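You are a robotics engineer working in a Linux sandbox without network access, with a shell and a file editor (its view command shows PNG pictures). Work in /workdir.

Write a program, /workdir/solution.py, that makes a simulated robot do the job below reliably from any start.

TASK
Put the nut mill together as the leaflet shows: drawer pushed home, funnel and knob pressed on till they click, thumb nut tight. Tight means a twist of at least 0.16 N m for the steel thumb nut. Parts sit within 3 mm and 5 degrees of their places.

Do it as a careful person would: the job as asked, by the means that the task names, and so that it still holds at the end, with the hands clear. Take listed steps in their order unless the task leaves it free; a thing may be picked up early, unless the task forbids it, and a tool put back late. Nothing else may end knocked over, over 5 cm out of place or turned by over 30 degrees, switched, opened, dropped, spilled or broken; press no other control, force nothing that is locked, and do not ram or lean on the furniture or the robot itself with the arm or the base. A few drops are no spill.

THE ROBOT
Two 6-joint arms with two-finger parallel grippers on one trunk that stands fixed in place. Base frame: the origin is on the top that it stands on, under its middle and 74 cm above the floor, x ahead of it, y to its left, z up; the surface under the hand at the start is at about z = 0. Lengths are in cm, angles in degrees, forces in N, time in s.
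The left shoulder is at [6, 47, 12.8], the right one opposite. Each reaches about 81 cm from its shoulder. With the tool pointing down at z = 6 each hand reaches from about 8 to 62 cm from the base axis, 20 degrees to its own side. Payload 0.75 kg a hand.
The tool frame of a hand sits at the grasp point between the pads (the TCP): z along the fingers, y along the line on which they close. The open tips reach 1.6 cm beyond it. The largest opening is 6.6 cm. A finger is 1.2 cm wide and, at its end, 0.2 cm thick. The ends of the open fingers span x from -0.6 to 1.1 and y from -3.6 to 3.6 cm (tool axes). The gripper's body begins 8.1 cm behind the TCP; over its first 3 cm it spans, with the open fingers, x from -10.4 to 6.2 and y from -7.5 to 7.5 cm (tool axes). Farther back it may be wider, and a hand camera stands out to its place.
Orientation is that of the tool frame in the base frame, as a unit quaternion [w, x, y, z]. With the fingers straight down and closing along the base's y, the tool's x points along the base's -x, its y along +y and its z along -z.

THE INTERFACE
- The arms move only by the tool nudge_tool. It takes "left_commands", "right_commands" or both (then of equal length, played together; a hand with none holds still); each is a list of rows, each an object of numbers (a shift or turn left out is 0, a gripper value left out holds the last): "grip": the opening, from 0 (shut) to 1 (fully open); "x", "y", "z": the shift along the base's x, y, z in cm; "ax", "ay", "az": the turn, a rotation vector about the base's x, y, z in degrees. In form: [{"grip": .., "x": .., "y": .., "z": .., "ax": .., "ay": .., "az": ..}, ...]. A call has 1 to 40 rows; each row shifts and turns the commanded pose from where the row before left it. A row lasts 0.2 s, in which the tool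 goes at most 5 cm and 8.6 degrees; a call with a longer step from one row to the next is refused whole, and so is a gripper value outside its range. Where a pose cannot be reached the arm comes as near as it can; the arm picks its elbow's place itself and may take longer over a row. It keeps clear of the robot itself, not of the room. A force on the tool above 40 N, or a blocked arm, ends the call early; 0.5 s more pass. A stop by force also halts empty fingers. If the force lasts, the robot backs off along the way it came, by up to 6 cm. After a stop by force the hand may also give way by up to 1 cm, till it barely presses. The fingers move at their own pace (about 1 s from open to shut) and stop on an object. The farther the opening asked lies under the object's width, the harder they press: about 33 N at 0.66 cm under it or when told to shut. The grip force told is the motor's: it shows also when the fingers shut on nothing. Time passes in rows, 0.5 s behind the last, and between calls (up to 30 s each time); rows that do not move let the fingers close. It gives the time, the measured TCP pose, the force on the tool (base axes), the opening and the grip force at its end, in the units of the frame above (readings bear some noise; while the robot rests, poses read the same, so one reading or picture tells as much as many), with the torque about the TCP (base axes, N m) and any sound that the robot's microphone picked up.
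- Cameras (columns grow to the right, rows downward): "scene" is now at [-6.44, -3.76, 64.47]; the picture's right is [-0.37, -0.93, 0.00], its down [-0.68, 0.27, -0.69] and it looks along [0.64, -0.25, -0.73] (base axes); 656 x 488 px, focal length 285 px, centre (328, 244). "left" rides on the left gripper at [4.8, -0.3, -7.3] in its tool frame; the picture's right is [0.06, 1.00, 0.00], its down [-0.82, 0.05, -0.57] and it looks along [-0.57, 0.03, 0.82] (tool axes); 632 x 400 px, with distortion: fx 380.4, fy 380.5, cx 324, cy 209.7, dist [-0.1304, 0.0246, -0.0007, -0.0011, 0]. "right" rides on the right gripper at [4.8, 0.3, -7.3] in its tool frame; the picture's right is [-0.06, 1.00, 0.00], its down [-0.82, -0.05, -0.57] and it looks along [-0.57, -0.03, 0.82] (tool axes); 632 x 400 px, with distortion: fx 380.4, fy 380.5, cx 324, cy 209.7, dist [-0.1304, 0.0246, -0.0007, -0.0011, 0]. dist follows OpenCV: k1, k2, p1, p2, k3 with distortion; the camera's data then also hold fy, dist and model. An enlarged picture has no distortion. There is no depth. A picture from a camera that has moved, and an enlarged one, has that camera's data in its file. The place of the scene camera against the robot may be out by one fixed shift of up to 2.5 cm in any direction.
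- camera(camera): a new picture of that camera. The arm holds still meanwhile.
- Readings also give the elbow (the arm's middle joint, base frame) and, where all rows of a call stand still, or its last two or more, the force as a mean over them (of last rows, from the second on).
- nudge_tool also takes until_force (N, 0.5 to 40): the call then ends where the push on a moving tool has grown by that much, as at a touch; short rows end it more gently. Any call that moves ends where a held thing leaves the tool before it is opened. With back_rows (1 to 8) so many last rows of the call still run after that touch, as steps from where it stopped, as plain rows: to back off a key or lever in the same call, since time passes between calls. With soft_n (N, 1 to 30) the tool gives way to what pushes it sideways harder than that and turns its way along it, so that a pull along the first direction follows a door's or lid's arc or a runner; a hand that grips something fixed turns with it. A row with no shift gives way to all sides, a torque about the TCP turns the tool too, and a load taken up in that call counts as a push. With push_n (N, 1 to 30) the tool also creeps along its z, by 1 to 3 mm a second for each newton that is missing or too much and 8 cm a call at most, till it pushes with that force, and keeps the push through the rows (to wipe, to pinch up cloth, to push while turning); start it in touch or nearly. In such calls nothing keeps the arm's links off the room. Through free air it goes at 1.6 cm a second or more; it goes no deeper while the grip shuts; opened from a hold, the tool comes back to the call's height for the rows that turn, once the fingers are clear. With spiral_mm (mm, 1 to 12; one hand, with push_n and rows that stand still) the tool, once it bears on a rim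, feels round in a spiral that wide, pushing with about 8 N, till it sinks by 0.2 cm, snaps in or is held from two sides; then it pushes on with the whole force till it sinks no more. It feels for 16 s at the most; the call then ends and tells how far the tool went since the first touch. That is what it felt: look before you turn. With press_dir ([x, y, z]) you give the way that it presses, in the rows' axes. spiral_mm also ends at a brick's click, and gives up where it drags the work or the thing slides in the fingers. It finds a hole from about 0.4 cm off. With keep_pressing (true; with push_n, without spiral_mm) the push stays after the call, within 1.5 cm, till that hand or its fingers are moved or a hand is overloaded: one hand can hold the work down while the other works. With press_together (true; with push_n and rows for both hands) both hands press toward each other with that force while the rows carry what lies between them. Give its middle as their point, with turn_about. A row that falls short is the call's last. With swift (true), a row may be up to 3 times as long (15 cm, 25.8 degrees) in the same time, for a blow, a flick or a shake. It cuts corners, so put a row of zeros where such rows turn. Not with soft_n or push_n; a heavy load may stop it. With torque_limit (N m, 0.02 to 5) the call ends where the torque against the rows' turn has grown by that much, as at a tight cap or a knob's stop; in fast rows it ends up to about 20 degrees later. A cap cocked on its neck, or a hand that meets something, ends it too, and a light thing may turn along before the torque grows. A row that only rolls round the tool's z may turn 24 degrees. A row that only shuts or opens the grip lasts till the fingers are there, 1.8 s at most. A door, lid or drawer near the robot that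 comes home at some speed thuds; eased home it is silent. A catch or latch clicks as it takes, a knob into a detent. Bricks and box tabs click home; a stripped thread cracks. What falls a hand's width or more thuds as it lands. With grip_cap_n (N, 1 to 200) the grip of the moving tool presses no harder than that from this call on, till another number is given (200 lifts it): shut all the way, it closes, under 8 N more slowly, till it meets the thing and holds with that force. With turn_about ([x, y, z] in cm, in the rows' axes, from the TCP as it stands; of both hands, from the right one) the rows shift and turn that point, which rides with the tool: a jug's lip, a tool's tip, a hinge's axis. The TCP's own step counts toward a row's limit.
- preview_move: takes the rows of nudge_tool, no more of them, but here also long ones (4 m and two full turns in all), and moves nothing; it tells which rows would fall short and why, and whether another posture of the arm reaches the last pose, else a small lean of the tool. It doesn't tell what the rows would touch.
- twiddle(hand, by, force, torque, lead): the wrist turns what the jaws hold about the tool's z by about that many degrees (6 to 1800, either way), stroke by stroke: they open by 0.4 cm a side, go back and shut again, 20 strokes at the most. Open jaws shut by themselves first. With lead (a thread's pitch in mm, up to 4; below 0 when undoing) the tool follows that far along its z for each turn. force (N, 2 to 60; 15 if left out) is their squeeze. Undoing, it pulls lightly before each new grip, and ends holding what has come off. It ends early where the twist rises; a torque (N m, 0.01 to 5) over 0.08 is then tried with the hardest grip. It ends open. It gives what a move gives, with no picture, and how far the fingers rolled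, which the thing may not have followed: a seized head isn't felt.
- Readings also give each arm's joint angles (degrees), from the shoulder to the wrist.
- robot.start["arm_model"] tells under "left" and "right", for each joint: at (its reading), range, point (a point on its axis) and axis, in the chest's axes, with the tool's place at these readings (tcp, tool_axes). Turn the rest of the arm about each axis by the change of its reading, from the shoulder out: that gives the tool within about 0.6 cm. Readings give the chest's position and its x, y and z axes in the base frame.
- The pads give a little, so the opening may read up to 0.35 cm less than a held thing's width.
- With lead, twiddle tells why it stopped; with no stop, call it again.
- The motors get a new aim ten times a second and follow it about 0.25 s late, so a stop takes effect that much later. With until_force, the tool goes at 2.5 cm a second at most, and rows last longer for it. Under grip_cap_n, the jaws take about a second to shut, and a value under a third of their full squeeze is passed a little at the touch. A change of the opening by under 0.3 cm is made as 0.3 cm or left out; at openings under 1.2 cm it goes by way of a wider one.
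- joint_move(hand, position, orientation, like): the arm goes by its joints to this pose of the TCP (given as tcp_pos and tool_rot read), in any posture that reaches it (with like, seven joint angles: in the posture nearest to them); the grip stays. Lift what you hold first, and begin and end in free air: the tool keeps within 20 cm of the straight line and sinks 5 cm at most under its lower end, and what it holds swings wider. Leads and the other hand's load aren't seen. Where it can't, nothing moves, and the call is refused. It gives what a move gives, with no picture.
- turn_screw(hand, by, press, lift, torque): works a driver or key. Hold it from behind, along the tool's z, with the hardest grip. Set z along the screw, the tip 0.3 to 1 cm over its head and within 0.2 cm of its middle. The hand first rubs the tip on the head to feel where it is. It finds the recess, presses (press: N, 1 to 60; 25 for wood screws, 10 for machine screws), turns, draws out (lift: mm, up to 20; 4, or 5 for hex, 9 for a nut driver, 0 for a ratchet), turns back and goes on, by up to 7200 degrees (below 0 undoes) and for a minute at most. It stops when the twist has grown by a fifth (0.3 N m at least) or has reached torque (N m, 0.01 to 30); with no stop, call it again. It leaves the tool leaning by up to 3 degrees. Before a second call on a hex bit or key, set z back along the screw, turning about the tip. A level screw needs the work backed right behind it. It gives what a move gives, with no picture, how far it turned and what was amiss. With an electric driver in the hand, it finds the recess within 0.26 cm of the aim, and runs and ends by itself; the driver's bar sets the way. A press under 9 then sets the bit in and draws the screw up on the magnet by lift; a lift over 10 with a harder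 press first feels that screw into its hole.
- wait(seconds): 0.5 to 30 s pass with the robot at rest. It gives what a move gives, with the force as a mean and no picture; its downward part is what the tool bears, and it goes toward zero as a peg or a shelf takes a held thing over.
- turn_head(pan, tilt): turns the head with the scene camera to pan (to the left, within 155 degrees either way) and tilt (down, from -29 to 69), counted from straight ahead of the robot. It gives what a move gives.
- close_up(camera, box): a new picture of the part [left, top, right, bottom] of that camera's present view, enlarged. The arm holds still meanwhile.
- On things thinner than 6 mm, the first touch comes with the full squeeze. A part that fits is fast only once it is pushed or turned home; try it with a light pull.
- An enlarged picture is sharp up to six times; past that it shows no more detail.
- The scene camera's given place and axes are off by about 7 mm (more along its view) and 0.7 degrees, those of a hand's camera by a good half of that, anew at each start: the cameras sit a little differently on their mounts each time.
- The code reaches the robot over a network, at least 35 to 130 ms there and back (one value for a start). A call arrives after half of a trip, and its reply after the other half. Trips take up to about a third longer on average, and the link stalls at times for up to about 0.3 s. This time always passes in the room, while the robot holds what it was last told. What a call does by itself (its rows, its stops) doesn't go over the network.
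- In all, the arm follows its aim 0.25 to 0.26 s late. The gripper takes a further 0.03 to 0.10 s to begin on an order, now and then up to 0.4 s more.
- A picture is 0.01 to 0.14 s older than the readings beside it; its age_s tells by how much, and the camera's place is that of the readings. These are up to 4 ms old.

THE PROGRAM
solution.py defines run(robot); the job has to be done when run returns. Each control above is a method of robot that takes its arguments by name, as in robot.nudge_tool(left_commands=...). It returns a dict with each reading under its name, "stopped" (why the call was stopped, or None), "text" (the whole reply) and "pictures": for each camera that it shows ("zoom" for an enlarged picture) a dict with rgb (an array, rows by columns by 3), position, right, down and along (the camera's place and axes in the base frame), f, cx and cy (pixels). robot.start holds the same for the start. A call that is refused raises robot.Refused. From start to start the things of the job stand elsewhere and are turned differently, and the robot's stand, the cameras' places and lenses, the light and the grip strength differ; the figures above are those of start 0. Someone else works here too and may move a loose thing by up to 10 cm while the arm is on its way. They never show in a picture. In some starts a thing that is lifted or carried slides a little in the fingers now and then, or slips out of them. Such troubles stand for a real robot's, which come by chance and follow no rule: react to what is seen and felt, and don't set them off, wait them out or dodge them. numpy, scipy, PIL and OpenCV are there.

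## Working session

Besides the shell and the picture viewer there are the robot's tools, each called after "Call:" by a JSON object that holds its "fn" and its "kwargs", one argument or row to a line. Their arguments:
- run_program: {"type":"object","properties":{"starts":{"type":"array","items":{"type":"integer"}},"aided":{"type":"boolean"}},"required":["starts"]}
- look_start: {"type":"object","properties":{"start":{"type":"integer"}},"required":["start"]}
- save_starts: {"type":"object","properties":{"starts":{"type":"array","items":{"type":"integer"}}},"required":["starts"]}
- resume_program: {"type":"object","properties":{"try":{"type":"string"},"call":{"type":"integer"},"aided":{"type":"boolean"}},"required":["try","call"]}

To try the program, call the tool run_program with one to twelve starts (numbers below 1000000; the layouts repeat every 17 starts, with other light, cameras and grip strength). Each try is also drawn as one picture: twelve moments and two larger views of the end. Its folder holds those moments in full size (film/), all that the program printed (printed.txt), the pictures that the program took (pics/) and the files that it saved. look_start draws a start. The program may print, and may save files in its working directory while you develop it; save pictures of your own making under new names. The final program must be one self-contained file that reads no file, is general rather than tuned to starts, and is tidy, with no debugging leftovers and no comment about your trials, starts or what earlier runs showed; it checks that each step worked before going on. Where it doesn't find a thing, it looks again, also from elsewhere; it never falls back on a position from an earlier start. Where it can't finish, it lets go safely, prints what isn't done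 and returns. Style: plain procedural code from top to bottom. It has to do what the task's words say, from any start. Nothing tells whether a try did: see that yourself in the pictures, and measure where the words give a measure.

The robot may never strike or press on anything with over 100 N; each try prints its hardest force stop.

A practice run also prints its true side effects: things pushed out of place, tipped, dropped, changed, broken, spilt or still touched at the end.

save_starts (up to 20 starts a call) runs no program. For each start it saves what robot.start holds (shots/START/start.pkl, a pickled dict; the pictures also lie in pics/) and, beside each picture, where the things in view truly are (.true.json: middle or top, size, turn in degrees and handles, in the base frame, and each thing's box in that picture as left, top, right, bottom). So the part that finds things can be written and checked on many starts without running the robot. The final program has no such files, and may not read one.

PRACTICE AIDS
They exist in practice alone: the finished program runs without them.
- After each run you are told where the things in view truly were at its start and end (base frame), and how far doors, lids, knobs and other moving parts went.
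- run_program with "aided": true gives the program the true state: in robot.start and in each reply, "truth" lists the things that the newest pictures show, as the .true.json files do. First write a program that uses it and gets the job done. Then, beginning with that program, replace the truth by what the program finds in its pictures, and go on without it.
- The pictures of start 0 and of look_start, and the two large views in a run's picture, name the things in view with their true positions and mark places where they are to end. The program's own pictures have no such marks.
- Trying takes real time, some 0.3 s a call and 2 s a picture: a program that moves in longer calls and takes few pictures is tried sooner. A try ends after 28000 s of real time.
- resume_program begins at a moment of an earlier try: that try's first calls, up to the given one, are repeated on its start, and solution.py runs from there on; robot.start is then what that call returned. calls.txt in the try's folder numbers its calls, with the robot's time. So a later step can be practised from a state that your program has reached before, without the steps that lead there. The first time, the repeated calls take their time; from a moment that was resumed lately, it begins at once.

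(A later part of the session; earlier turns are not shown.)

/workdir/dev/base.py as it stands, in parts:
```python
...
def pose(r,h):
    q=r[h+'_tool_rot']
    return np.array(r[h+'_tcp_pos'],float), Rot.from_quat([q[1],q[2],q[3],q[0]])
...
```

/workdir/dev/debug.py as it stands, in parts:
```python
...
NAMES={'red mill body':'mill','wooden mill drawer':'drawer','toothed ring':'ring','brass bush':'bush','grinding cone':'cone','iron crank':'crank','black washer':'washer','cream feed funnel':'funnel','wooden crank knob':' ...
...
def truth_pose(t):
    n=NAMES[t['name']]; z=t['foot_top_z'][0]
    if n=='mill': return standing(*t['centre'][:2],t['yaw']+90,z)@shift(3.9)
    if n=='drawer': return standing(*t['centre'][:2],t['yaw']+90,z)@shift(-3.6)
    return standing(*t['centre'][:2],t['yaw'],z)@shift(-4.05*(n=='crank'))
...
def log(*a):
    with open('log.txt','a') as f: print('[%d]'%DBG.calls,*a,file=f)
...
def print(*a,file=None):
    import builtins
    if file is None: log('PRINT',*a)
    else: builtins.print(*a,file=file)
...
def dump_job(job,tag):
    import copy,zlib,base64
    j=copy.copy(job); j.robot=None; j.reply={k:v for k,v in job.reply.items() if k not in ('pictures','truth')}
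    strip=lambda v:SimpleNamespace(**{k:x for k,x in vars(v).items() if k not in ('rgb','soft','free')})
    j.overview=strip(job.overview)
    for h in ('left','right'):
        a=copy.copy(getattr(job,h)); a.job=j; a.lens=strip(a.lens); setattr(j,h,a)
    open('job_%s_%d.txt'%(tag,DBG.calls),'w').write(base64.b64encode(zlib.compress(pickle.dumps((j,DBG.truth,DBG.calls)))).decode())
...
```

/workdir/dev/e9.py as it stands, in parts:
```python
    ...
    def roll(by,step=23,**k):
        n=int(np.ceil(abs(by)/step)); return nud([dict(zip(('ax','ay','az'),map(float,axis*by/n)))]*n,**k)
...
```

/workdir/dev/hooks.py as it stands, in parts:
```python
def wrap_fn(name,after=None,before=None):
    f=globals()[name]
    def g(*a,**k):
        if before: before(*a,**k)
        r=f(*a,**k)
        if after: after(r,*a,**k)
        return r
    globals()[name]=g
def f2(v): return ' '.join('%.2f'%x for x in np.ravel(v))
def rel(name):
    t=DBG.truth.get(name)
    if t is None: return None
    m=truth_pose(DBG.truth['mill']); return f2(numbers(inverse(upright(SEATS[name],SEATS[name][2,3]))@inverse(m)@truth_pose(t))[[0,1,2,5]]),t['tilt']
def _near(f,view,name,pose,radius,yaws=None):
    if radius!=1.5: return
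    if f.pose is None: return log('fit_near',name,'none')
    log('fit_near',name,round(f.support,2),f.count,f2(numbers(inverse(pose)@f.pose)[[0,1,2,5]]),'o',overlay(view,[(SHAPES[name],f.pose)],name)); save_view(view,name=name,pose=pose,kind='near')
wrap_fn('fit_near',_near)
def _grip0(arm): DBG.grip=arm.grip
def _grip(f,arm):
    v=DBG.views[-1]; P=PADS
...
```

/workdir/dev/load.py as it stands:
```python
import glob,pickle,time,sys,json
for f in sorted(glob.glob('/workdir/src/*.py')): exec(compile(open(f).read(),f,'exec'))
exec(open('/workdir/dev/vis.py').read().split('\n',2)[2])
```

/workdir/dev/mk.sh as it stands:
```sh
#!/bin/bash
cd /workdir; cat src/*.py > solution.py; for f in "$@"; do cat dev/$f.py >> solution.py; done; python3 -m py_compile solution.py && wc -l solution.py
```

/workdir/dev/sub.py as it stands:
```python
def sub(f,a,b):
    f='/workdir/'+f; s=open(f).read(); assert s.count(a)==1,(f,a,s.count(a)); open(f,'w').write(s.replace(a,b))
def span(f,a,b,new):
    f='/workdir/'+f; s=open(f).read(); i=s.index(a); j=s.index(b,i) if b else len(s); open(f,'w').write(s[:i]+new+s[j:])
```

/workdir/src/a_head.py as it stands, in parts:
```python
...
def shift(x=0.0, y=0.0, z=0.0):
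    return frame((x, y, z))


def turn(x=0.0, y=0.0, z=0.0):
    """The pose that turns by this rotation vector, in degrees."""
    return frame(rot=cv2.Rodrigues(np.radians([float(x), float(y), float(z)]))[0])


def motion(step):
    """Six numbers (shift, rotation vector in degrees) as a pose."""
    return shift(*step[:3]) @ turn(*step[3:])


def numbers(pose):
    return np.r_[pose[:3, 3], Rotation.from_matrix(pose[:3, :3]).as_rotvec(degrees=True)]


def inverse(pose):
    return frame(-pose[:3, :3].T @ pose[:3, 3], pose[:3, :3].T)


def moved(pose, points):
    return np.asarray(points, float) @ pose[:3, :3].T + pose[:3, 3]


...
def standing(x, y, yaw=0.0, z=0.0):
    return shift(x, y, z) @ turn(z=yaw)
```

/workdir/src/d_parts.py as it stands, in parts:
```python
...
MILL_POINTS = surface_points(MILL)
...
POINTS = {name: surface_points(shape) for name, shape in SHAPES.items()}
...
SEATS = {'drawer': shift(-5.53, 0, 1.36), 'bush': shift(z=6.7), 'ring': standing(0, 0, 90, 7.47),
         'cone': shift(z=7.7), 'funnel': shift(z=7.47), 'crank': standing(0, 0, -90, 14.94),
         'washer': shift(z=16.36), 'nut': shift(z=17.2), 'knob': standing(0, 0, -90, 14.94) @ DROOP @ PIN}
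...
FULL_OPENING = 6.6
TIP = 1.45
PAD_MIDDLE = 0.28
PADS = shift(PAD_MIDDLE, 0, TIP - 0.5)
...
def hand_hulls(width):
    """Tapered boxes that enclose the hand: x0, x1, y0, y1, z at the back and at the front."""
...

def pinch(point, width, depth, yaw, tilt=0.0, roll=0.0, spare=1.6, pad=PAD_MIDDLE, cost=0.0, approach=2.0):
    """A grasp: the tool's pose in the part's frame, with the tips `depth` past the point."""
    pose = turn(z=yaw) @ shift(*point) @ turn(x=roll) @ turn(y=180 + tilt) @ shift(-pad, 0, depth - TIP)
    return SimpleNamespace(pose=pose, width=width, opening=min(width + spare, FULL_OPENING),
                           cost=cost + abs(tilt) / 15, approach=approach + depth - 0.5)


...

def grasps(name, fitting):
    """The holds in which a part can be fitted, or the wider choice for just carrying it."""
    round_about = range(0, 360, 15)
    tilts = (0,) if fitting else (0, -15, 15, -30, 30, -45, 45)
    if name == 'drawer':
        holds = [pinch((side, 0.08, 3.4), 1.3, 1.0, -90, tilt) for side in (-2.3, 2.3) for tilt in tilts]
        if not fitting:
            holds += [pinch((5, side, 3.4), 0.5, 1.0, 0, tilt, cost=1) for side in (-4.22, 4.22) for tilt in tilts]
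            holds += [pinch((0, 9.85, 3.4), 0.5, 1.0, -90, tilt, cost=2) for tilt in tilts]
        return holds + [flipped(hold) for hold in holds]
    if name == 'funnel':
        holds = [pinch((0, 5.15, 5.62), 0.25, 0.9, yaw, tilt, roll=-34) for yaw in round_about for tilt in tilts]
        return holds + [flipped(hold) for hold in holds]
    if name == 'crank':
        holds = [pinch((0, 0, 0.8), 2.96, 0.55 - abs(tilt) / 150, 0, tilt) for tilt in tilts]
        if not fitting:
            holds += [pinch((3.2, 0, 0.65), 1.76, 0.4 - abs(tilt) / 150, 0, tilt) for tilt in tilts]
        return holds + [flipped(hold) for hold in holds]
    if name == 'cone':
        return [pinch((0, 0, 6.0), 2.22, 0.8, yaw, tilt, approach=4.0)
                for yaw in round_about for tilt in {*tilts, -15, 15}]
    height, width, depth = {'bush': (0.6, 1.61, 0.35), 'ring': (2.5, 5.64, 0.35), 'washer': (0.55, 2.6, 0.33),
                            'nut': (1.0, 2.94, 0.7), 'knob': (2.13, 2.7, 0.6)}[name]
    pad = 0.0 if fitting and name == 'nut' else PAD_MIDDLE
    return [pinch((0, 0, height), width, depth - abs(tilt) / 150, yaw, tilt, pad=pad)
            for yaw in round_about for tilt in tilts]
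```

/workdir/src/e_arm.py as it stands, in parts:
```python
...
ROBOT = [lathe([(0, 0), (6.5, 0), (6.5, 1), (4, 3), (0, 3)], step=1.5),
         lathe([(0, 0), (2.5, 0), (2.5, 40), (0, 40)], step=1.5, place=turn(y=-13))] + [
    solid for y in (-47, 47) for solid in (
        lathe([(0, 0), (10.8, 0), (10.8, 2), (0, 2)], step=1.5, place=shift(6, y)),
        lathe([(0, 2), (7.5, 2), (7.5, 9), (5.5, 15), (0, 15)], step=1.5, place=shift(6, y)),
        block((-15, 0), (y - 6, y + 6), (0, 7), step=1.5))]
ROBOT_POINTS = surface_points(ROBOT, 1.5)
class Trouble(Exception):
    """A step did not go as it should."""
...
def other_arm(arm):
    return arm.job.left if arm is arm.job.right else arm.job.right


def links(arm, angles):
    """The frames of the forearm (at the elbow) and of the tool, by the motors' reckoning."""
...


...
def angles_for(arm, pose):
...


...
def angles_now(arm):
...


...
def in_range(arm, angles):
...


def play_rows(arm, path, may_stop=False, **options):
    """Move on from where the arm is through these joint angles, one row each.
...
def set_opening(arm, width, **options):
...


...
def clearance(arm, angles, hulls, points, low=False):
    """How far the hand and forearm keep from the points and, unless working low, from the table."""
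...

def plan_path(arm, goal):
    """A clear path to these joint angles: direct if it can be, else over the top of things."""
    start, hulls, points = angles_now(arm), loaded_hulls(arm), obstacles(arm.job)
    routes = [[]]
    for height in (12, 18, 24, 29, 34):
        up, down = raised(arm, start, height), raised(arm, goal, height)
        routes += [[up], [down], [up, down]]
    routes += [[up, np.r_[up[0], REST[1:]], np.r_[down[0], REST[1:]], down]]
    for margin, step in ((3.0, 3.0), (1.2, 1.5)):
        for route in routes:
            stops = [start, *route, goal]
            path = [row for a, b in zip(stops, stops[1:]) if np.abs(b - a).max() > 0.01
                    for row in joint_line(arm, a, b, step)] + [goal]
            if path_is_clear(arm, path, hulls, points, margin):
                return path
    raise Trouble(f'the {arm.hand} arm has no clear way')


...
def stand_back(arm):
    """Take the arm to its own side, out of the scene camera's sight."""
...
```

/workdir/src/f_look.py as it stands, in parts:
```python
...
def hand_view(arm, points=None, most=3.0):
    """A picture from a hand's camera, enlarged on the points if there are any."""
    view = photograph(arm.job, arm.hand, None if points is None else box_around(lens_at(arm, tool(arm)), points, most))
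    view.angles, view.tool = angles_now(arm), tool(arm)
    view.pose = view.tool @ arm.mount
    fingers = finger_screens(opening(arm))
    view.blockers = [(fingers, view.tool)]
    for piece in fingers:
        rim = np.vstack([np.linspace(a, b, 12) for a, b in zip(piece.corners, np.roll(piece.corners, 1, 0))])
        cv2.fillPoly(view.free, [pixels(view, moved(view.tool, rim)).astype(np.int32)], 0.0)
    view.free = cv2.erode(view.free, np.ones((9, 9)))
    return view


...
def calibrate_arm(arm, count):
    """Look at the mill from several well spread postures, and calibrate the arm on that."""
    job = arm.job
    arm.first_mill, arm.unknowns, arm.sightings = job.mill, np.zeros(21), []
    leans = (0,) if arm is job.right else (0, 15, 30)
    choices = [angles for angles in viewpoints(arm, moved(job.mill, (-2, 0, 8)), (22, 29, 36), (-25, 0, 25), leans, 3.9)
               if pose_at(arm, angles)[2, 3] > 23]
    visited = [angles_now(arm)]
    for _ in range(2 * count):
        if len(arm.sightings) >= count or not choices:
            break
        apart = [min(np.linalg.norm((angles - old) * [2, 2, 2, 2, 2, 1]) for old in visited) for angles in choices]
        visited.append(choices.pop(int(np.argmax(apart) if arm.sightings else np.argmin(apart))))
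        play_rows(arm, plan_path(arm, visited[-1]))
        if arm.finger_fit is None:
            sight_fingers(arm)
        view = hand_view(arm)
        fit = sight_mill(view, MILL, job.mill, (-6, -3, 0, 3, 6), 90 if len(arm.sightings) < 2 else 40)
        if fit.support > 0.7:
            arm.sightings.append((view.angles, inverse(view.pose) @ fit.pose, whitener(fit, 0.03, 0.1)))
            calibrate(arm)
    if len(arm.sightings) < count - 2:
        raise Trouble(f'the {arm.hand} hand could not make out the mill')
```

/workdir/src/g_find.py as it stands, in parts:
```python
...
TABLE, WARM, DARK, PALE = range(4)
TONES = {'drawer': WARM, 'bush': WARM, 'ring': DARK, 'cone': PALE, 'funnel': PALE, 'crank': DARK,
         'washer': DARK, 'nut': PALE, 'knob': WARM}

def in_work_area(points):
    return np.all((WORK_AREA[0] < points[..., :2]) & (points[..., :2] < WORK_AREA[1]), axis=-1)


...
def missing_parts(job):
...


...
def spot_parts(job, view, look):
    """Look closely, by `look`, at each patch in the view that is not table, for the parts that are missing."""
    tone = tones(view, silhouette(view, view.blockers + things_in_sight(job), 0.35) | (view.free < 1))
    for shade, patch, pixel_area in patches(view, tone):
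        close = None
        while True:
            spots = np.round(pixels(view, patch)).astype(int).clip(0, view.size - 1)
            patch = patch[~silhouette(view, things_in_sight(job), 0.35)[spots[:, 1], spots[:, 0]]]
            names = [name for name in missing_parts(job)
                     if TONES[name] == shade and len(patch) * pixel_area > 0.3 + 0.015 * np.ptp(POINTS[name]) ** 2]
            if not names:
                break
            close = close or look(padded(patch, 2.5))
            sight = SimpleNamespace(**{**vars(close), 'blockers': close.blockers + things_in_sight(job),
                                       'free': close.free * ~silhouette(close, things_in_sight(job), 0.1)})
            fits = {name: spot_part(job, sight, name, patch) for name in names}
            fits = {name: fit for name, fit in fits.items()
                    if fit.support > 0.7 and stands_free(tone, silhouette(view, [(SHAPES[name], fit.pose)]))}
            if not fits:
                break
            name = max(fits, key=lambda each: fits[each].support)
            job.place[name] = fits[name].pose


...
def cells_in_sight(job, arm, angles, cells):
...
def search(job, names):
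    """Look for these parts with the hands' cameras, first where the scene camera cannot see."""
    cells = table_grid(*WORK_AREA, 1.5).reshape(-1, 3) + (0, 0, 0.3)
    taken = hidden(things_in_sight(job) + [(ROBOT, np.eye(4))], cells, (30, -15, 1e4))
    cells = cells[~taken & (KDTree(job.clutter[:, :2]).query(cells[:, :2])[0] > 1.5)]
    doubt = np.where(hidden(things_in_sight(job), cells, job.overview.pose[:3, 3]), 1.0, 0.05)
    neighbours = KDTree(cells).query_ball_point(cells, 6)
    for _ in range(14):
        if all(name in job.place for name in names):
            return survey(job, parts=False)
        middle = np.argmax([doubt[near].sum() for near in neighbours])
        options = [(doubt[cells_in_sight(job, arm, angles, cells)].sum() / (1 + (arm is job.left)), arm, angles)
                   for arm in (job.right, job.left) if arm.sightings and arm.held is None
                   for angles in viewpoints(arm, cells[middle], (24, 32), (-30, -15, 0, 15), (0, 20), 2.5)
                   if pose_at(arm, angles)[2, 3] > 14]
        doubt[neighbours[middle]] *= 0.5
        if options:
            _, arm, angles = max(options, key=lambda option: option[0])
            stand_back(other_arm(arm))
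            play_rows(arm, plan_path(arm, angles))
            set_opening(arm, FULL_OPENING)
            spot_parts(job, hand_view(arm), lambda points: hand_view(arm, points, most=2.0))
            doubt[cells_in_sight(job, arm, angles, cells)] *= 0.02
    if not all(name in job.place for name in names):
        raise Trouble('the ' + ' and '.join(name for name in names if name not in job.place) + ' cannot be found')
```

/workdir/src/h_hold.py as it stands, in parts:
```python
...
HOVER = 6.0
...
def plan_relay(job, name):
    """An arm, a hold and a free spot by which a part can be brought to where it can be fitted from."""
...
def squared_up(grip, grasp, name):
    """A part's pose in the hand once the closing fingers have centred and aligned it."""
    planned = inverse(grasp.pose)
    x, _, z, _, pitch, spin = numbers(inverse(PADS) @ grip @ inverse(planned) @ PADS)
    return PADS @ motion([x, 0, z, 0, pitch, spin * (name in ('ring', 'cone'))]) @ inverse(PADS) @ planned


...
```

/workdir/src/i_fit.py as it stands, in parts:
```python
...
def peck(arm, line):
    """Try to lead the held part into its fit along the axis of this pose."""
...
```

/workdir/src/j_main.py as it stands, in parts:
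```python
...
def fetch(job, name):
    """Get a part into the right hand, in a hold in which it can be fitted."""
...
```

View /workdir/pics/a.png

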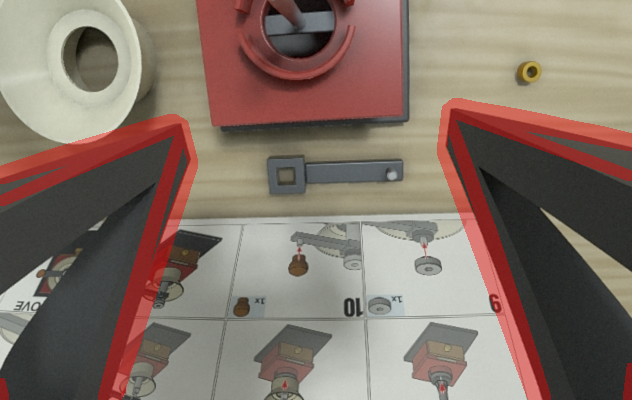

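```bash
cd /workdir; cat > /tmp/e.py <<'E'
exec(open('/workdir/dev/sub.py').read())
sub('src/f_look.py',"np.roll(piece.corners, 1, 0)","np.roll(piece.corners, -1, 0)")
f='src/g_find.py'
span(f,"TONES = {","\n\ndef in_work","WARM_PARTS = ('drawer', 'bush', 'knob')\n")
sub(f,"""            names = [name for name in missing_parts(job)
                     if TONES[name] == shade and len(patch) * pixel_area > 0.3 + 0.015 * np.ptp(POINTS[name]) ** 2]
""","""            names = [name for name in missing_parts(job) if (name in WARM_PARTS) == (shade == WARM)
                     and len(patch) * pixel_area > 0.3 + 0.015 * np.ptp(POINTS[name]) ** 2]
""")
sub(f,"            spot_parts(job, hand_view(arm), lambda points: hand_view(arm, points, most=2.0))\n",
"""            view = hand_view(arm)
            view.blockers += [(ROBOT, np.eye(4))]
            spot_parts(job, view, lambda points: hand_view(arm, points, most=2.0))
""")
E
python3 /tmp/e.py; python3 dev/t11.py 027_start0 | tail -1; tail -4 runs/027_start5/log.txt | cut -c1-100; tail -12 runs/027_start5/calls.txt | cut -c1-200; dev/mk.sh debug hooks
```

```text
 41 missing [] 19 s
[92] spot right 82 cpu 14 [] missing ['drawer'] o 5
[100] spot right 96 cpu 6 [] missing ['drawer'] o 6
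[110] spot right 104 cpu 8 ['drawer 0.51@105(32,1)'] missing ['drawer'] o 7
[116] PRINT Not done: the right arm has no clear way; not fitted: drawer, bush, ring, cone, funnel, 
105 266.9 s close_up
106 268.9 s close_up
107 270.2 s close_up
108 271.2 s close_up
109 272.2 s close_up
110 273.3 s close_up
111 277.8 s nudge_tool
112 279.8 s nudge_tool
113 281.6 s nudge_tool
114 287.6 s nudge_tool
115 288.6 s nudge_tool
116 290.0 s nudge_tool
2128 solution.py
```

```bash
cd /workdir; cat >> dev/hooks.py <<'E'
_plan=plan_path
def plan_path(arm,goal):
    try: return _plan(arm,goal)
    except Trouble:
        log('NOWAY',arm.hand,f2(angles_now(arm)),'->',f2(goal)); dump_job(arm.job,'noway'); raise
E
cat > dev/t9.py <<'E'
exec(open('/workdir/dev/views.py').read())
f=open('/workdir/runs/027_start5/calls.pkl','rb'); C=[]
while 1:
    try: C.append(pickle.load(f))
    except EOFError: break
for i in range(108,116): c,k,r=C[i]; print(i+1,c,[(a,len(b)) for a,b in k.items() if 'comm' in a],r['right_tcp_pos'],r['right_joint angles'],r['left_tcp_pos'])
E
python3 dev/t9.py
```

```text
Traceback (most recent call last):
  File "/workdir/dev/t9.py", line 6, in <module>
    for i in range(108,116): c,k,r=C[i]; print(i+1,c,[(a,len(b)) for a,b in k.items() if 'comm' in a],r['right_tcp_pos'],r['right_joint angles'],r['left_tcp_pos'])
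                                                                                                      ~^^^^^^^^^^^^^^^^^
KeyError: 'right_tcp_pos'
```

```bash
cd /workdir; sed -i 's/range(108,116)/range(110,116)/' dev/t9.py; python3 dev/t9.py
```

```text
111 nudge_tool [('right_commands', 7)] [40.8, -4.5, 16.3] [40.8, 53.9, 0.0, 20.5, 30.2, 110.9, -87.9] [30.97, 47.17, 33.8]
112 nudge_tool [('right_commands', 7)] [38.78, -6.23, 22.98] [40.8, 49.2, 0.0, 16.1, 32.3, 118.3, -82.5] [30.97, 47.17, 33.81]
113 nudge_tool [('right_commands', 6)] [35.1, -10.75, 30.11] [39.6, 30.8, 0.0, 35.4, 31.9, 117.5, -85.1] [30.97, 47.17, 33.81]
114 nudge_tool [('right_commands', 27)] [31.28, -47.24, 34.73] [1.1, -16.2, 0.0, 83.9, -2.3, 111.7, -0.8] [30.97, 47.17, 33.81]
115 nudge_tool [('left_commands', 2)] [31.27, -47.24, 34.72] [1.1, -16.3, 0.0, 83.9, -2.3, 111.7, -0.8] [30.96, 47.17, 33.81]
116 nudge_tool [('left_commands', 4)] [31.26, -47.25, 34.71] [1.1, -16.3, 0.0, 83.9, -2.3, 111.7, -0.8] [30.96, 47.17, 33.81]
```

```bash
cd /workdir; cat > /tmp/e.py <<'E'
exec(open('/workdir/dev/sub.py').read())
f='src/g_find.py'
span(f,"        if options:\n","    if not all(name in job.place for name in names):",'''        for _, arm, angles in sorted(options, key=lambda option: -option[0])[:6]:
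            path = clear_path(arm, angles)
            if path:
                stand_back(other_arm(arm))
                play_rows(arm, path)
                set_opening(arm, FULL_OPENING)
                view = hand_view(arm)
                view.blockers.append((ROBOT, np.eye(4)))
                spot_parts(job, view, lambda points: hand_view(arm, points, most=2.0))
                doubt[cells_in_sight(job, arm, angles, cells)] *= 0.02
                break
''')
f='src/e_arm.py'
sub(f,'''def plan_path(arm, goal):
    """A clear path to these joint angles: direct if it can be, else over the top of things."""''','''def clear_path(arm, goal):
    """A clear path to these joint angles, direct if it can be, else over the top of things; or None."""''')
sub(f,"""    raise Trouble(f'the {arm.hand} arm has no clear way')
""","""    return None


def plan_path(arm, goal):
    path = clear_path(arm, goal)
    if path is None:
        raise Trouble(f'the {arm.hand} arm has no clear way')
    return path
""")
f='src/f_look.py'
sub(f,"""        play_rows(arm, plan_path(arm, visited[-1]))
""","""        path = clear_path(arm, visited[-1])
        if path is None:
            continue
        play_rows(arm, path)
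""")
sub('dev/hooks.py',"""_plan=plan_path
def plan_path(arm,goal):
    try: return _plan(arm,goal)
    except Trouble:
        log('NOWAY',arm.hand,f2(angles_now(arm)),'->',f2(goal)); dump_job(arm.job,'noway'); raise
""","""def _cp(r,arm,goal):
    if r is None: log('NOWAY',arm.hand,f2(angles_now(arm)),'->',f2(goal)); dump_job(arm.job,'noway')
wrap_fn('clear_path',_cp)
""")
E
python3 /tmp/e.py; dev/mk.sh debug hooks; cat > dev/sm.sh <<'E'
#!/bin/bash
# short summary of runs: sm.sh RUN
for d in /workdir/runs/$1*; do echo "--- $(basename $d)"; grep -E "PRINT|OFF|MOVED|NOWAY|TEXT|Error|relay|SEAT (nut|knob)|=====.*knob" $d/log.txt | grep -v "heard: snap'\]" | cut -c1-170 | sed 's/  */ /g'; done
E
chmod +x dev/sm.sh
```

```text
2143 solution.py
```

Call:
{"fn": "run_program", "kwargs": {
  "starts": [1,5,9],
  "aided": true
}}

```text
start 1: the program ran to its end; ended at 752 s after 496 calls; force stops 0; side effects: none; picture: runs/028_start1/film.png
truly, at the start (base frame, cm): red mill body middle [32.1, -17.0, 9.2], turned -90.0 degrees; wooden mill drawer middle [18.5, 2.3, 2.3], turned -122.0 degrees; toothed ring middle [49.3, 12.0, 1.5], turned 171.0 degrees; brass bush middle [39.4, 0.1, 0.5], turned 114.0 degrees; grinding cone middle [14.8, -10.9, 4.3], turned 179.0 degrees; iron crank middle [46.9, -15.4, 1.1], turned 89.0 degrees; black washer middle [4.2, -32.4, 0.4], turned 139.0 degrees; cream feed funnel middle [36.5, -33.2, 3.2], turned 90.0 degrees; wooden crank knob middle [33.3, -48.2, 1.6], turned -88.0 degrees; steel thumb nut middle [11.8, -16.8, 0.8], turned 129.0 degrees; long sleeve middle [46.0, 46.5, 5.6], turned 90.0 degrees; steel spout middle [38.7, 42.7, 2.0], turned 90.0 degrees; hopper middle [44.5, 33.0, 3.9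], turned 90.0 degrees; long sleeve middle [46.0, 64.5, 5.6], turned 90.0 degrees; peg board middle [46.0, 55.5, 1.5], turned -90.0 degrees; green portion slide middle [29.5, 35.3, 1.6], turned 0.0 degrees
truly, at the end (base frame, cm): red mill body middle [32.1, -17.0, 9.2], turned -90.0 degrees; wooden mill drawer middle [34.1, -17.0, 3.7], turned -90.0 degrees; toothed ring middle [36.0, -17.0, 9.0], turned 88.0 degrees; grinding cone middle [36.0, -17.0, 12.0], turned 180.0 degrees; iron crank middle [46.9, -15.4, 1.1], turned 89.0 degrees; black washer middle [4.2, -32.4, 0.4], turned 139.0 degrees; cream feed funnel middle [36.5, -33.2, 3.2], turned 90.0 degrees; wooden crank knob middle [33.3, -48.2, 1.6], turned -88.0 degrees; steel thumb nut middle [6.2, -12.2, 0.8], turned 159.0 degrees; long sleeve middle [46.0, 46.5, 5.6], turned 90.0 degrees; steel spout middle [38.7, 42.7, 2.0], turned 90.0 degrees; filler base middle [27.5, 55.5, 8.7], turned -90.0 degrees; green portion slide middle [29.5, 35.3, 1.6], turned 0.0 degrees; hopper middle [44.5, 33.0, 3.9], turned 90.0 degrees; long sleeve middle [46.0, 64.5, 5.6], turned 90.0 degrees; peg board middle [46.0, 55.5, 1.5], turned -90.0 degrees

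start 5: the program ran to its end; ended at 858 s after 540 calls; force stops 0; side effects: none; picture: runs/028_start5/film.png
truly, at the start (base frame, cm): red mill body middle [30.8, -16.1, 9.2], turned -88.0 degrees; wooden mill drawer middle [35.7, 0.6, 2.3], turned -94.0 degrees; toothed ring middle [22.4, 12.0, 1.5], turned 11.0 degrees; grinding cone middle [35.4, 11.2, 4.3], turned 16.0 degrees; iron crank middle [34.3, -51.3, 1.1], turned 162.0 degrees; black washer middle [9.6, -25.9, 0.4], turned 43.0 degrees; cream feed funnel middle [38.9, -39.9, 3.2], turned 99.0 degrees; wooden crank knob middle [25.6, -35.6, 1.6], turned -14.0 degrees; steel thumb nut middle [24.9, -28.0, 0.8], turned 144.0 degrees; long sleeve middle [46.0, 46.5, 5.6], turned 90.0 degrees; steel spout middle [38.7, 42.7, 2.0], turned 90.0 degrees; filler base middle [27.5, 55.5, 8.7], turned -90.0 degrees; green portion slide middle [29.5, 35.3, 1.6], turned 0.0 degrees; hopper middle [44.5, 33.0, 3.9], turned 90.0 degrees; peg board middle [46.0, 55.5, 1.5], turned -90.0 degrees; green hopper lid middle [29.5, 23.0, 1.6], turned 90.0 degrees
truly, at the end (base frame, cm): red mill body middle [30.8, -16.1, 9.2], turned -88.0 degrees; wooden mill drawer middle [32.8, -16.2, 3.7], turned -88.0 degrees; toothed ring middle [34.7, -15.9, 9.0], turned -88.0 degrees; grinding cone middle [34.7, -16.0, 12.0], turned 2.0 degrees; iron crank middle [34.3, -51.3, 1.1], turned 162.0 degrees; black washer middle [9.6, -25.9, 0.4], turned 43.0 degrees; cream feed funnel middle [38.9, -39.9, 3.2], turned 99.0 degrees; wooden crank knob middle [25.6, -35.6, 1.6], turned -14.0 degrees; steel thumb nut middle [24.9, -28.0, 0.8], turned 144.0 degrees; long sleeve middle [46.0, 46.5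, 5.6], turned 90.0 degrees; steel spout middle [38.7, 42.7, 2.0], turned 90.0 degrees; filler base middle [27.5, 55.5, 8.7], turned -90.0 degrees; green portion slide middle [29.5, 35.3, 1.6], turned 0.0 degrees; hopper middle [44.5, 33.0, 3.9], turned 90.0 degrees; long sleeve middle [46.0, 64.5, 5.6], turned 90.0 degrees; peg board middle [46.0, 55.5, 1.5], turned -90.0 degrees

start 9: the program ran to its end; ended at 1064 s after 663 calls; force stops 0; side effects: none; picture: runs/028_start9/film.png
truly, at the start (base frame, cm): red mill body middle [34.4, -21.2, 9.2], turned -99.0 degrees; wooden mill drawer middle [28.5, 0.4, 2.3], turned 46.0 degrees; toothed ring middle [44.7, -5.1, 1.5], turned -103.0 degrees; brass bush middle [15.6, -13.6, 0.5], turned -22.0 degrees; grinding cone middle [41.1, 10.5, 4.3], turned -83.0 degrees; iron crank middle [29.8, -37.3, 1.1], turned -9.0 degrees; black washer middle [19.6, -12.5, 0.4], turned -86.0 degrees; cream feed funnel middle [43.0, -39.7, 3.2], turned 92.0 degrees; wooden crank knob middle [18.1, -32.8, 1.6], turned -126.0 degrees; steel thumb nut middle [18.2, -26.6, 0.8], turned -147.0 degrees; green hopper lid middle [29.5, 18.0, 1.6], turned 90.0 degrees; hopper middle [44.5, 28.0, 3.9], turned 90.0 degrees; leaflet middle [61.6, -23.4, 13.3], turned -89.0 degrees; green portion slide middle [29.5, 30.3, 1.6], turned 0.0 degrees; steel spout middle [38.7, 37.7, 2.0], turned 90.0 degrees
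truly, at the end (base frame, cm): red mill body middle [34.4, -21.2, 9.2], turned -99.0 degrees; wooden mill drawer middle [36.4, -21.4, 3.7], turned -99.0 degrees; toothed ring middle [38.3, -21.8, 9.0], turned -99.0 degrees; brass bush middle [38.3, -21.8, 7.2], turned -57.0 degrees; grinding cone middle [38.3, -21.8, 12.0], turned -97.0 degrees; iron crank middle [37.8, -25.9, 15.8], turned -97.0 degrees; black washer middle [38.3, -21.8, 16.8], turned -124.0 degrees; cream feed funnel middle [38.3, -21.8, 10.7], turned 98.0 degrees; wooden crank knob middle [37.2, -30.4, 16.9], turned -161.0 degrees; steel thumb nut middle [38.3, -21.8, 18.0], turned -155.0 degrees; long sleeve middle [46.0, 41.5, 5.6], turned 90.0 degrees; filler base middle [27.5, 50.5, 8.7], turned -90.0 degrees; steel spout middle [38.7, 37.7, 2.0], turned 90.0 degrees; long sleeve middle [46.0, 59.5, 5.6], turned 90.0 degrees; green portion slide middle [29.5, 30.3, 1.6], turned 0.0 degrees; peg board middle [46.0, 50.5, 1.5], turned -90.0 degrees
```

```bash
cd /workdir; dev/sm.sh 028
```

```text
--- 028_start1
[80] relay cone right 12.00 -6.00 0
[93] nudge_tool TEXT stopped in row 6 (right hand): the held thing left the tool; the commanded pose is now the measured one ['stopped in row 6 (right hand): the held thi
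[93] PRINT Trying again: the right arm was stopped: stopped in row 6 (right hand): the held thing left the tool; the commanded pose is now the measured one.
[113] relay cone right 12.00 -6.00 0
[135] relay nut right 6.00 -12.00 30
[215] MOVED drawer [29.5, -17.0, 3.7] [30.1, -17.0, 3.7] tilt 0
[216] MOVED drawer [30.1, -17.0, 3.7] [30.7, -17.0, 3.7] tilt 0
[217] MOVED drawer [30.7, -17.0, 3.7] [31.5, -17.0, 3.7] tilt 0
[218] MOVED drawer [31.5, -17.0, 3.7] [32.2, -17.0, 3.7] tilt 0
[219] MOVED drawer [32.2, -17.0, 3.7] [32.9, -17.0, 3.7] tilt 0
[277] MOVED bush [36.0, -17.0, 9.7] [36.0, -17.0, 7.2] tilt 0
[280] relay ring left 21.00 0.00 150
[401] PRINT Trying again: neither hand can get at the crank.
[414] PRINT Trying again: neither hand can get at the crank.
[427] PRINT Trying again: neither hand can get at the crank.
[440] PRINT Trying again: neither hand can get at the crank.
[453] PRINT Trying again: neither hand can get at the crank.
[466] PRINT Trying again: neither hand can get at the crank.
[479] PRINT Trying again: neither hand can get at the crank.
[492] PRINT Trying again: neither hand can get at the crank.
[496] PRINT Not done: the funnel could not be put in its place; not fitted: funnel, crank, washer, nut, knob.
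--- 028_start5
[114] MOVED drawer [28.3, -16.3, 3.7] [28.9, -16.3, 3.7] tilt 0
[115] MOVED drawer [28.9, -16.3, 3.7] [29.5, -16.3, 3.7] tilt 0
[116] MOVED drawer [29.5, -16.3, 3.7] [30.1, -16.2, 3.7] tilt 0
[117] MOVED drawer [30.1, -16.2, 3.7] [30.8, -16.2, 3.7] tilt 0
[118] MOVED drawer [30.8, -16.2, 3.7] [31.4, -16.2, 3.7] tilt 0
[119] MOVED drawer [31.4, -16.2, 3.7] [32.1, -16.2, 3.7] tilt 0
[132] relay bush right 12.00 -8.99 30
[205] MOVED bush [34.7, -16.0, 9.7] [34.7, -16.0, 7.2] tilt 0
[208] relay ring left 15.00 -0.00 0
[248] nudge_tool TEXT stopped in row 6 (right hand): the held thing left the tool; the commanded pose is now the measured one ['stopped in row 6 (right hand): the held th
[248] PRINT Trying again: the right arm was stopped: stopped in row 6 (right hand): the held thing left the tool; the commanded pose is now the measured one.
[292] PRINT Trying again: the ring cannot be fitted as it sits in the hand.
[365] relay cone left 12.00 -9.00 30
[438] PRINT Trying again: neither hand can get at the crank.
[452] PRINT Trying again: neither hand can get at the crank.
[466] PRINT Trying again: neither hand can get at the crank.
[480] PRINT Trying again: neither hand can get at the crank.
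[494] PRINT Trying again: neither hand can get at the crank.
[508] PRINT Trying again: neither hand can get at the crank.
[522] PRINT Trying again: neither hand can get at the crank.
[536] PRINT Trying again: neither hand can get at the crank.
[540] PRINT Not done: the funnel could not be put in its place; not fitted: funnel, crank, washer, nut, knob.
--- 028_start9
[68] nudge_tool TEXT None ['left hand out of reach, approached as far as the arm can: row 29 (row 29: the arm is stretched; short by 0.3 cm and 3.0 degrees)']
[77] relay nut right 15.00 -6.00 30
[149] MOVED drawer [32.4, -20.8, 3.7] [33.0, -20.9, 3.7] tilt 0
[150] MOVED drawer [33.0, -20.9, 3.7] [33.7, -21.0, 3.7] tilt 0
[151] MOVED drawer [33.7, -21.0, 3.7] [34.3, -21.1, 3.7] tilt 0
[152] MOVED drawer [34.3, -21.1, 3.7] [35.0, -21.2, 3.7] tilt 0
[153] MOVED drawer [35.0, -21.2, 3.7] [35.8, -21.3, 3.7] tilt 0
[205] MOVED bush [38.2, -21.8, 9.7] [38.3, -21.8, 7.2] tilt 0
[256] relay cone left 21.00 0.00 0
[336] relay knob right 9.00 -12.00 30
[519] SEAT nut 0.83 sup 0.75 0.00 -0.00 0.83 0.73 -0.01 -140.00 true ('0.05 0.02 0.70 65.00', 0) o 65
[576] nudge_tool TEXT stopped in row 22 (right hand): the torque grew by the amount asked; the commanded pose is now the measured one ['stopped in row 22 (right hand): th
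[609] SEAT nut 0.12 sup 0.87 -0.01 0.01 0.12 0.08 0.38 -140.00 true ('0.05 0.02 0.00 -146.00', 0) o 68
[609] ===== knob t 992.6 835
[642] SEAT knob -0.0 sup 0.9 0.03 0.15 0.04 -0.90 -0.01 61.11 true ('0.08 0.21 -0.11 -62.00', 4) o 75
[662] SEAT knob -0.09 sup 0.97 -0.03 0.20 -0.04 -0.57 -0.16 61.57 true ('0.07 0.30 -0.21 -62.00', 4) o 78
[663] SEAT knob -0.1 sup 0.95 -0.04 0.20 -0.04 -0.56 -0.08 61.50 true ('0.07 0.30 -0.21 -62.00', 4) o 81
[663] PRINT The nut mill is assembled.
```

```bash
cd /workdir; cat > dev/jobs.py <<'E'
exec(open('/workdir/dev/views.py').read())
import base64
def get_job(run,tag,k=0):
    f=sorted(glob.glob('/workdir/runs/%s/job_%s_*.txt'%(run,tag)),key=lambda s:int(s.split('_')[-1][:-4]))[k]
    job,truth,calls=pickle.loads(zlib.decompress(base64.b64decode(open(f).read()))); return job
def why(arm,pose,width,job):
    a=angles_for(arm,pose); h=hand_hulls(width)
    if not in_range(arm,a): return 'range %s el %.0f'%(np.round(a),links(arm,a)[0][1,3])
    out={}
    for n,p in [('mill',moved(job.mill,MILL_POINTS)),('clutter',job.clutter)]+[(n,moved(p,POINTS[n])) for n,p in job.place.items()]:
        c=clearance(arm,a,h,p,low=True)
        if c<1: out[n]=round(float(c),2)
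    return out if len(out)<9 else 'wall/table'
E
cat > dev/t9.py <<'E'
exec(open('/workdir/dev/jobs.py').read())
for run in ('028_start1','028_start5'):
    job=get_job(run,'drawer'); pose=job.place['crank']; print(run,numbers(pose),numbers(job.mill))
    for arm in (job.right,job.left):
      for i,g in enumerate(grasps('crank',False)):
        at=pose@g.pose
        w=why(arm,at,g.opening,job)
        if arm is job.right or not isinstance(w,str): print(arm.hand[0],i,g.width,g.cost,w,'|',why(arm,at@shift(z=-HOVER),6.6,job) if not isinstance(w,str) else '')
E
python3 dev/t9.py | cut -c1-150
```

```text
028_start1 [ 46.75 -19.37  -0.01   0.     0.    89.35] [ 35.89 -16.94   0.     0.     0.     0.17]
r 0 2.96 0.0 {'mill': -0.55, 'clutter': 0.75, 'crank': 0.81} | {'mill': 0.95}
r 1 2.96 1.0 {'mill': -0.76, 'clutter': 0.39, 'crank': 0.82} | {'mill': 0.75}
r 2 2.96 1.0 {'mill': -0.7, 'clutter': 0.96, 'crank': 0.82} | {'mill': 0.8}
r 3 2.96 2.0 {'mill': -0.78, 'clutter': 0.25, 'crank': 0.82} | {'mill': 0.66}
r 4 2.96 2.0 {'mill': -0.93, 'clutter': 0.31, 'crank': 0.84} | {'mill': 0.31}
r 5 2.96 3.0 {'mill': -0.63, 'clutter': -0.62, 'funnel': -0.28, 'crank': 0.81} | {'clutter': 0.99, 'funnel': 0.69}
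r 6 2.96 3.0 wall/table | 
r 7 1.76 0.0 {'mill': 0.08, 'crank': 0.81} | {'mill': 0.99}
r 8 1.76 1.0 {'mill': -0.21, 'crank': 0.81} | {'mill': 0.8}
r 9 1.76 1.0 {'mill': -0.1, 'clutter': 1.0, 'crank': 0.82} | {'mill': 0.86}
r 10 1.76 2.0 {'mill': -0.5, 'clutter': 0.21, 'crank': 0.55} | {'mill': 0.29}
r 11 1.76 2.0 {'mill': -0.89, 'clutter': 0.22, 'crank': 0.81} | range [ 48.  65.  18. -23. 119. -46.] el -25
r 12 1.76 3.0 {'mill': -0.48, 'clutter': -0.61, 'crank': 0.37} | {'mill': -0.14, 'clutter': 0.89}
r 13 1.76 3.0 range [ 48.  73.  18. -33. 122. -48.] el -24 | 
r 14 2.96 0.0 {'mill': -0.55, 'clutter': 0.73, 'crank': 0.81} | {'mill': 0.94}
r 15 2.96 1.0 {'mill': -0.76, 'clutter': 0.38, 'crank': 0.82} | {'mill': 0.71}
r 16 2.96 1.0 {'mill': -0.7, 'clutter': 0.98, 'crank': 0.81} | {'mill': 0.82}
r 17 2.96 2.0 {'mill': -0.78, 'clutter': 0.2, 'crank': 0.82} | {'mill': 0.66}
r 18 2.96 2.0 {'mill': -0.93, 'clutter': 0.31, 'crank': 0.82} | {'mill': 0.43}
r 19 2.96 3.0 wall/table | 
r 20 2.96 3.0 {'mill': -3.21, 'clutter': 0.05, 'crank': 0.17} | range [ 49.  69.  18. -35. 125. 130.] el -24
r 21 1.76 0.0 {'mill': 0.08, 'crank': 0.81} | {'mill': 0.99}
r 22 1.76 1.0 {'mill': -0.22, 'clutter': 0.7, 'crank': 0.69} | {'mill': 0.76}
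r 23 1.76 1.0 {'mill': -0.08, 'crank': 0.82} | {'mill': 0.87}
r 24 1.76 2.0 {'mill': -0.5, 'clutter': -0.06, 'crank': 0.42} | {'mill': 0.18}
r 25 1.76 2.0 {'mill': -0.43, 'clutter': 0.39, 'crank': 0.81} | range [ 47.  65.  18. -23. 119. 133.] el -25
r 26 1.76 3.0 wall/table | 
r 27 1.76 3.0 range [ 48.  73.  18. -34. 122. 132.] el -24 | 
028_start5 [ 37.75 -52.56  -0.02   0.     0.   162.44] [ 34.28 -15.97   0.     0.     0.     2.03]
r 0 2.96 0.0 range [ -10.    7.  124.   -0.   48. -171.] el -49 | 
r 1 2.96 1.0 range [ -11.   16.  112.    2.   66. -173.] el -50 | 
r 2 2.96 1.0 wall/table | 
r 3 2.96 2.0 range [ -12.   26.  100.    3.   83. -174.] el -51 | 
r 4 2.96 2.0 range [  -6.   -4.  147.  -40.    8. -129.] el -47 | 
r 5 2.96 3.0 range [ -12.   36.   89.    4.   99. -174.] el -52 | 
r 6 2.96 3.0 range [  -3.   -2.  157. -152.   22.  -15.] el -47 | 
r 7 1.76 0.0 range [  -9.    3.  131.   -0.   46. -170.] el -48 | 
r 8 1.76 1.0 range [ -10.   12.  120.    2.   63. -173.] el -49 | 
r 9 1.76 1.0 wall/table | 
r 10 1.76 2.0 range [ -11.   21.  108.    3.   79. -174.] el -50 | 
r 11 1.76 2.0 range [  -4.   -9.  153.  -47.    9. -120.] el -47 | 
r 12 1.76 3.0 range [ -12.   32.   98.    4.   95. -174.] el -51 | 
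r 13 1.76 3.0 range [   0.   -6.  163. -148.   24.  -16.] el -47 | 
r 14 2.96 0.0 wall/table | 
r 15 2.96 1.0 wall/table | 
r 16 2.96 1.0 wall/table | 
r 17 2.96 2.0 wall/table | 
r 18 2.96 2.0 range [ -6.  -4. 146. -36.   9.  47.] el -47 | 
r 19 2.96 3.0 wall/table | 
r 20 2.96 3.0 range [  -4.   -2.  156. -151.   20.  164.] el -47 | 
r 21 1.76 0.0 wall/table | 
r 22 1.76 1.0 wall/table | 
r 23 1.76 1.0 wall/table | 
r 24 1.76 2.0 wall/table | 
r 25 1.76 2.0 range [ -4.  -9. 152. -43.   9.  55.] el -47 | 
r 26 1.76 3.0 wall/table | 
r 27 1.76 3.0 range [  -0.   -7.  162. -147.   22.  162.] el -47 | 
```

```bash
cd /workdir; cat > /tmp/e.py <<'E'
exec(open('/workdir/dev/sub.py').read())
f='src/d_parts.py'
span(f,"def pinch(","def grasps(",'''def pinch(point, width, depth, yaw, tilt=0.0, roll=0.0, cant=0.0, spare=1.6, pad=PAD_MIDDLE, cost=0.0, approach=2.0):
    """A grasp: the tool's pose in the part's frame, with the tips `depth` past the point.

    The fingers come on canted against the faces that they take, and these square up as they close.
    """
    pose, closed = (turn(z=yaw) @ shift(*point) @ turn(x=angle) @ turn(y=180 + tilt) @ shift(-pad, 0, depth - TIP)
                    for angle in (roll + cant, roll))
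    return SimpleNamespace(pose=pose, closed=closed, width=width, opening=min(width + spare, FULL_OPENING),
                           cost=cost + abs(tilt) / 15 + abs(cant) / 5, approach=approach + depth - 0.5)


def flipped(grasp):
    """The same hold with the hand turned half way round."""
    half_turn = shift(PAD_MIDDLE) @ turn(z=180) @ shift(-PAD_MIDDLE)
    return SimpleNamespace(**{**vars(grasp), 'pose': grasp.pose @ half_turn, 'closed': grasp.closed @ half_turn})


''')
sub(f,"""            holds += [pinch((3.2, 0, 0.65), 1.76, 0.4 - abs(tilt) / 150, 0, tilt) for tilt in tilts]
""","""            holds += [pinch((along, 0, 0.65), 1.76, 0.4 - abs(tilt) / 150 - abs(cant) / 75, 0, tilt, cant=cant,
                            spare=1.1, cost=abs(along - 3.4) / 3)
                      for along in (3.4, 6.2) for tilt in tilts[:5] for cant in (0, -8, 8, -16, 16)]
""")
sub('src/h_hold.py',"""    planned = inverse(grasp.pose)
    x, _, z, _, pitch, spin = numbers(inverse(PADS) @ grip @ inverse(planned) @ PADS)
    return PADS @ motion([x, 0, z, 0, pitch, spin * (name in ('ring', 'cone'))]) @ inverse(PADS) @ planned
""","""    x, _, z, _, pitch, spin = numbers(inverse(PADS) @ grip @ grasp.pose @ PADS)
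    return PADS @ motion([x, 0, z, 0, pitch, spin * (name in ('ring', 'cone'))]) @ inverse(grasp.closed @ PADS)
""")
E
python3 /tmp/e.py; cat > dev/plan2.py <<'E'
exec(open('/workdir/dev/jobs.py').read())
exec(open('/workdir/dev/debug.py').read().split('def note_truth')[0])
BUSH={5:(46,0),6:None,10:None}
def layout(s):
    job=get_job('028_start9','drawer'); T={}
    for c in ('scene','left','right'):
        for t in json.load(open('/workdir/shots/%d/pics/000_%s.true.json'%(s,c)))['things']: T[t['name']]=t
    job.place={NAMES[n]:truth_pose(t) for n,t in T.items() if n in NAMES}; job.mill=job.place.pop('mill')
    if BUSH.get(s): job.place['bush']=standing(*BUSH[s])
    foot=46.9 if s in (6,8) else 51.9; y0=-5*(s==9)
    job.clutter=np.vstack([[(foot-.7+z*.63,y,z) for z in np.arange(0,22,1.5) for y in np.arange(-42,6,1.5)+y0],[(29.5+r*np.cos(a),23+y0+r*np.sin(a),4-r/2+r*np.cos(a)/2) for r in (2,4.7) for a in np.arange(0,6.28,.3)],
       [(44.5+r*np.cos(a),33+y0+r*np.sin(a),z) for r,z in ((3,1),(5.5,8)) for a in np.arange(0,6.28,.3)],ROBOT_POINTS])
    return job
def relay(job,name):
    t=time.time(); arm,g,spot=plan_relay(job,name); job.place[name]=spot; print('[%s %s c%.1f %.0fs]'%(name,arm.hand[0],g.cost,time.time()-t),end=' ')
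def search(job,names): pass
def take(arm,name,g): print(name,end=' ')
if __name__=='__main__':
  for s in map(int,sys.argv[1:]):
    job=layout(s); print(s,end=': ')
    for name in SEATS:
        if name in job.place:
            try: fetch(job,name)
            except Trouble as e: print('!!',e,end=' ')
        job.place[name]=job.mill@SEATS[name]; job.fitted.append(name)
    print(flush=True)
E
(python3 dev/plan2.py 0 1 2 3 4 5 6 7 8 > /tmp/p1 2>&1 &  python3 dev/plan2.py 9 10 11 12 13 14 15 16 > /tmp/p2 2>&1; wait); cat /tmp/p1 /tmp/p2
```

```text
0: drawer [bush l c0.0 1s] bush [ring l c0.0 0s] ring [cone l c0.0 1s] cone funnel crank washer nut knob 
1: [cone r c0.0 1s] [nut r c0.0 1s] drawer bush [ring l c0.0 0s] ring cone [crank r c0.0 0s] [washer r c1.0 0s] funnel crank washer nut knob 
2: [knob r c0.0 1s] drawer bush [ring l c0.0 1s] ring [cone l c0.0 1s] cone funnel crank washer nut knob 
3: [nut r c0.0 1s] drawer [bush l c0.0 0s] bush ring [cone l c0.0 1s] cone [washer r c1.0 0s] funnel crank washer nut knob 
4: drawer [bush l c0.0 1s] bush [ring r c1.0 1s] ring [cone l c0.0 1s] cone [knob r c1.0 0s] funnel crank washer nut knob 
5: drawer [bush r c1.0 0s] bush [ring l c0.0 1s] ring [cone l c0.0 1s] cone [crank r c3.5 0s] funnel crank washer nut knob 
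6: [knob r c0.0 1s] drawer ring cone [washer r c1.0 0s] funnel crank washer nut knob 
7: drawer [bush r c1.0 1s] bush ring [cone l c0.0 1s] cone [knob r c1.0 0s] funnel crank washer nut knob 
8: [knob r c0.0 1s] drawer [bush l c0.0 1s] bush ring cone [crank r c0.0 0s] [nut r c1.0 0s] funnel crank washer nut knob 
9: [nut r c0.0 1s] drawer bush ring [cone l c0.0 1s] cone [knob r c1.0 1s] funnel crank washer nut knob 
10: drawer [ring l c0.0 1s] ring cone [washer r c1.0 0s] funnel crank washer nut knob 
11: drawer bush [ring l c0.0 0s] ring [cone l c0.0 1s] cone funnel crank washer nut knob 
12: drawer [bush l c0.0 1s] bush [ring r c1.0 1s] ring [cone l c0.0 1s] cone [washer r c0.0 0s] [nut r c1.0 0s] [knob r c0.0 1s] funnel crank washer nut knob 
13: drawer bush ring cone [nut r c0.0 1s] funnel crank washer nut knob 
14: [crank r c0.0 0s] drawer bush [ring l c1.0 0s] ring [cone l c0.0 1s] cone [washer r c0.0 0s] [knob r c1.0 0s] funnel crank washer nut knob 
15: drawer [bush l c0.0 0s] bush ring [cone l c0.0 1s] cone [knob r c1.0 0s] funnel crank washer nut knob 
16: drawer [bush l c0.0 1s] bush [ring l c0.0 1s] ring cone [crank r c1.0 0s] [nut r c0.0 0s] funnel crank washer nut knob 
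```

```bash
cd /workdir; cat > dev/sm.sh <<'E'
#!/bin/bash
# short summary of runs: sm.sh RUN
for d in /workdir/runs/$1*; do echo "--- $(basename $d)"; grep -E "PRINT|OFF|MOVED|NOWAY|TEXT|Error|peck.*False" $d/log.txt | grep -vE "heard: snap'\]|torque grew|MOVED drawer.*3.7\].*3.7\]|MOVED bush.*7.2\]|TEXT stopped.*left the tool|TEXT None.*out of reach" | sed 's/  */ /g; s/the \(right\|left\) arm was stopped: stopped//; s/; the commanded pose is now the measured one//' | cut -c1-150 | uniq -f1 -c | sed 's/^ *1 //'; grep "SEAT knob" $d/log.txt | tail -1 | cut -c1-120; done
E
dev/mk.sh debug hooks
```

```text
2148 solution.py
```

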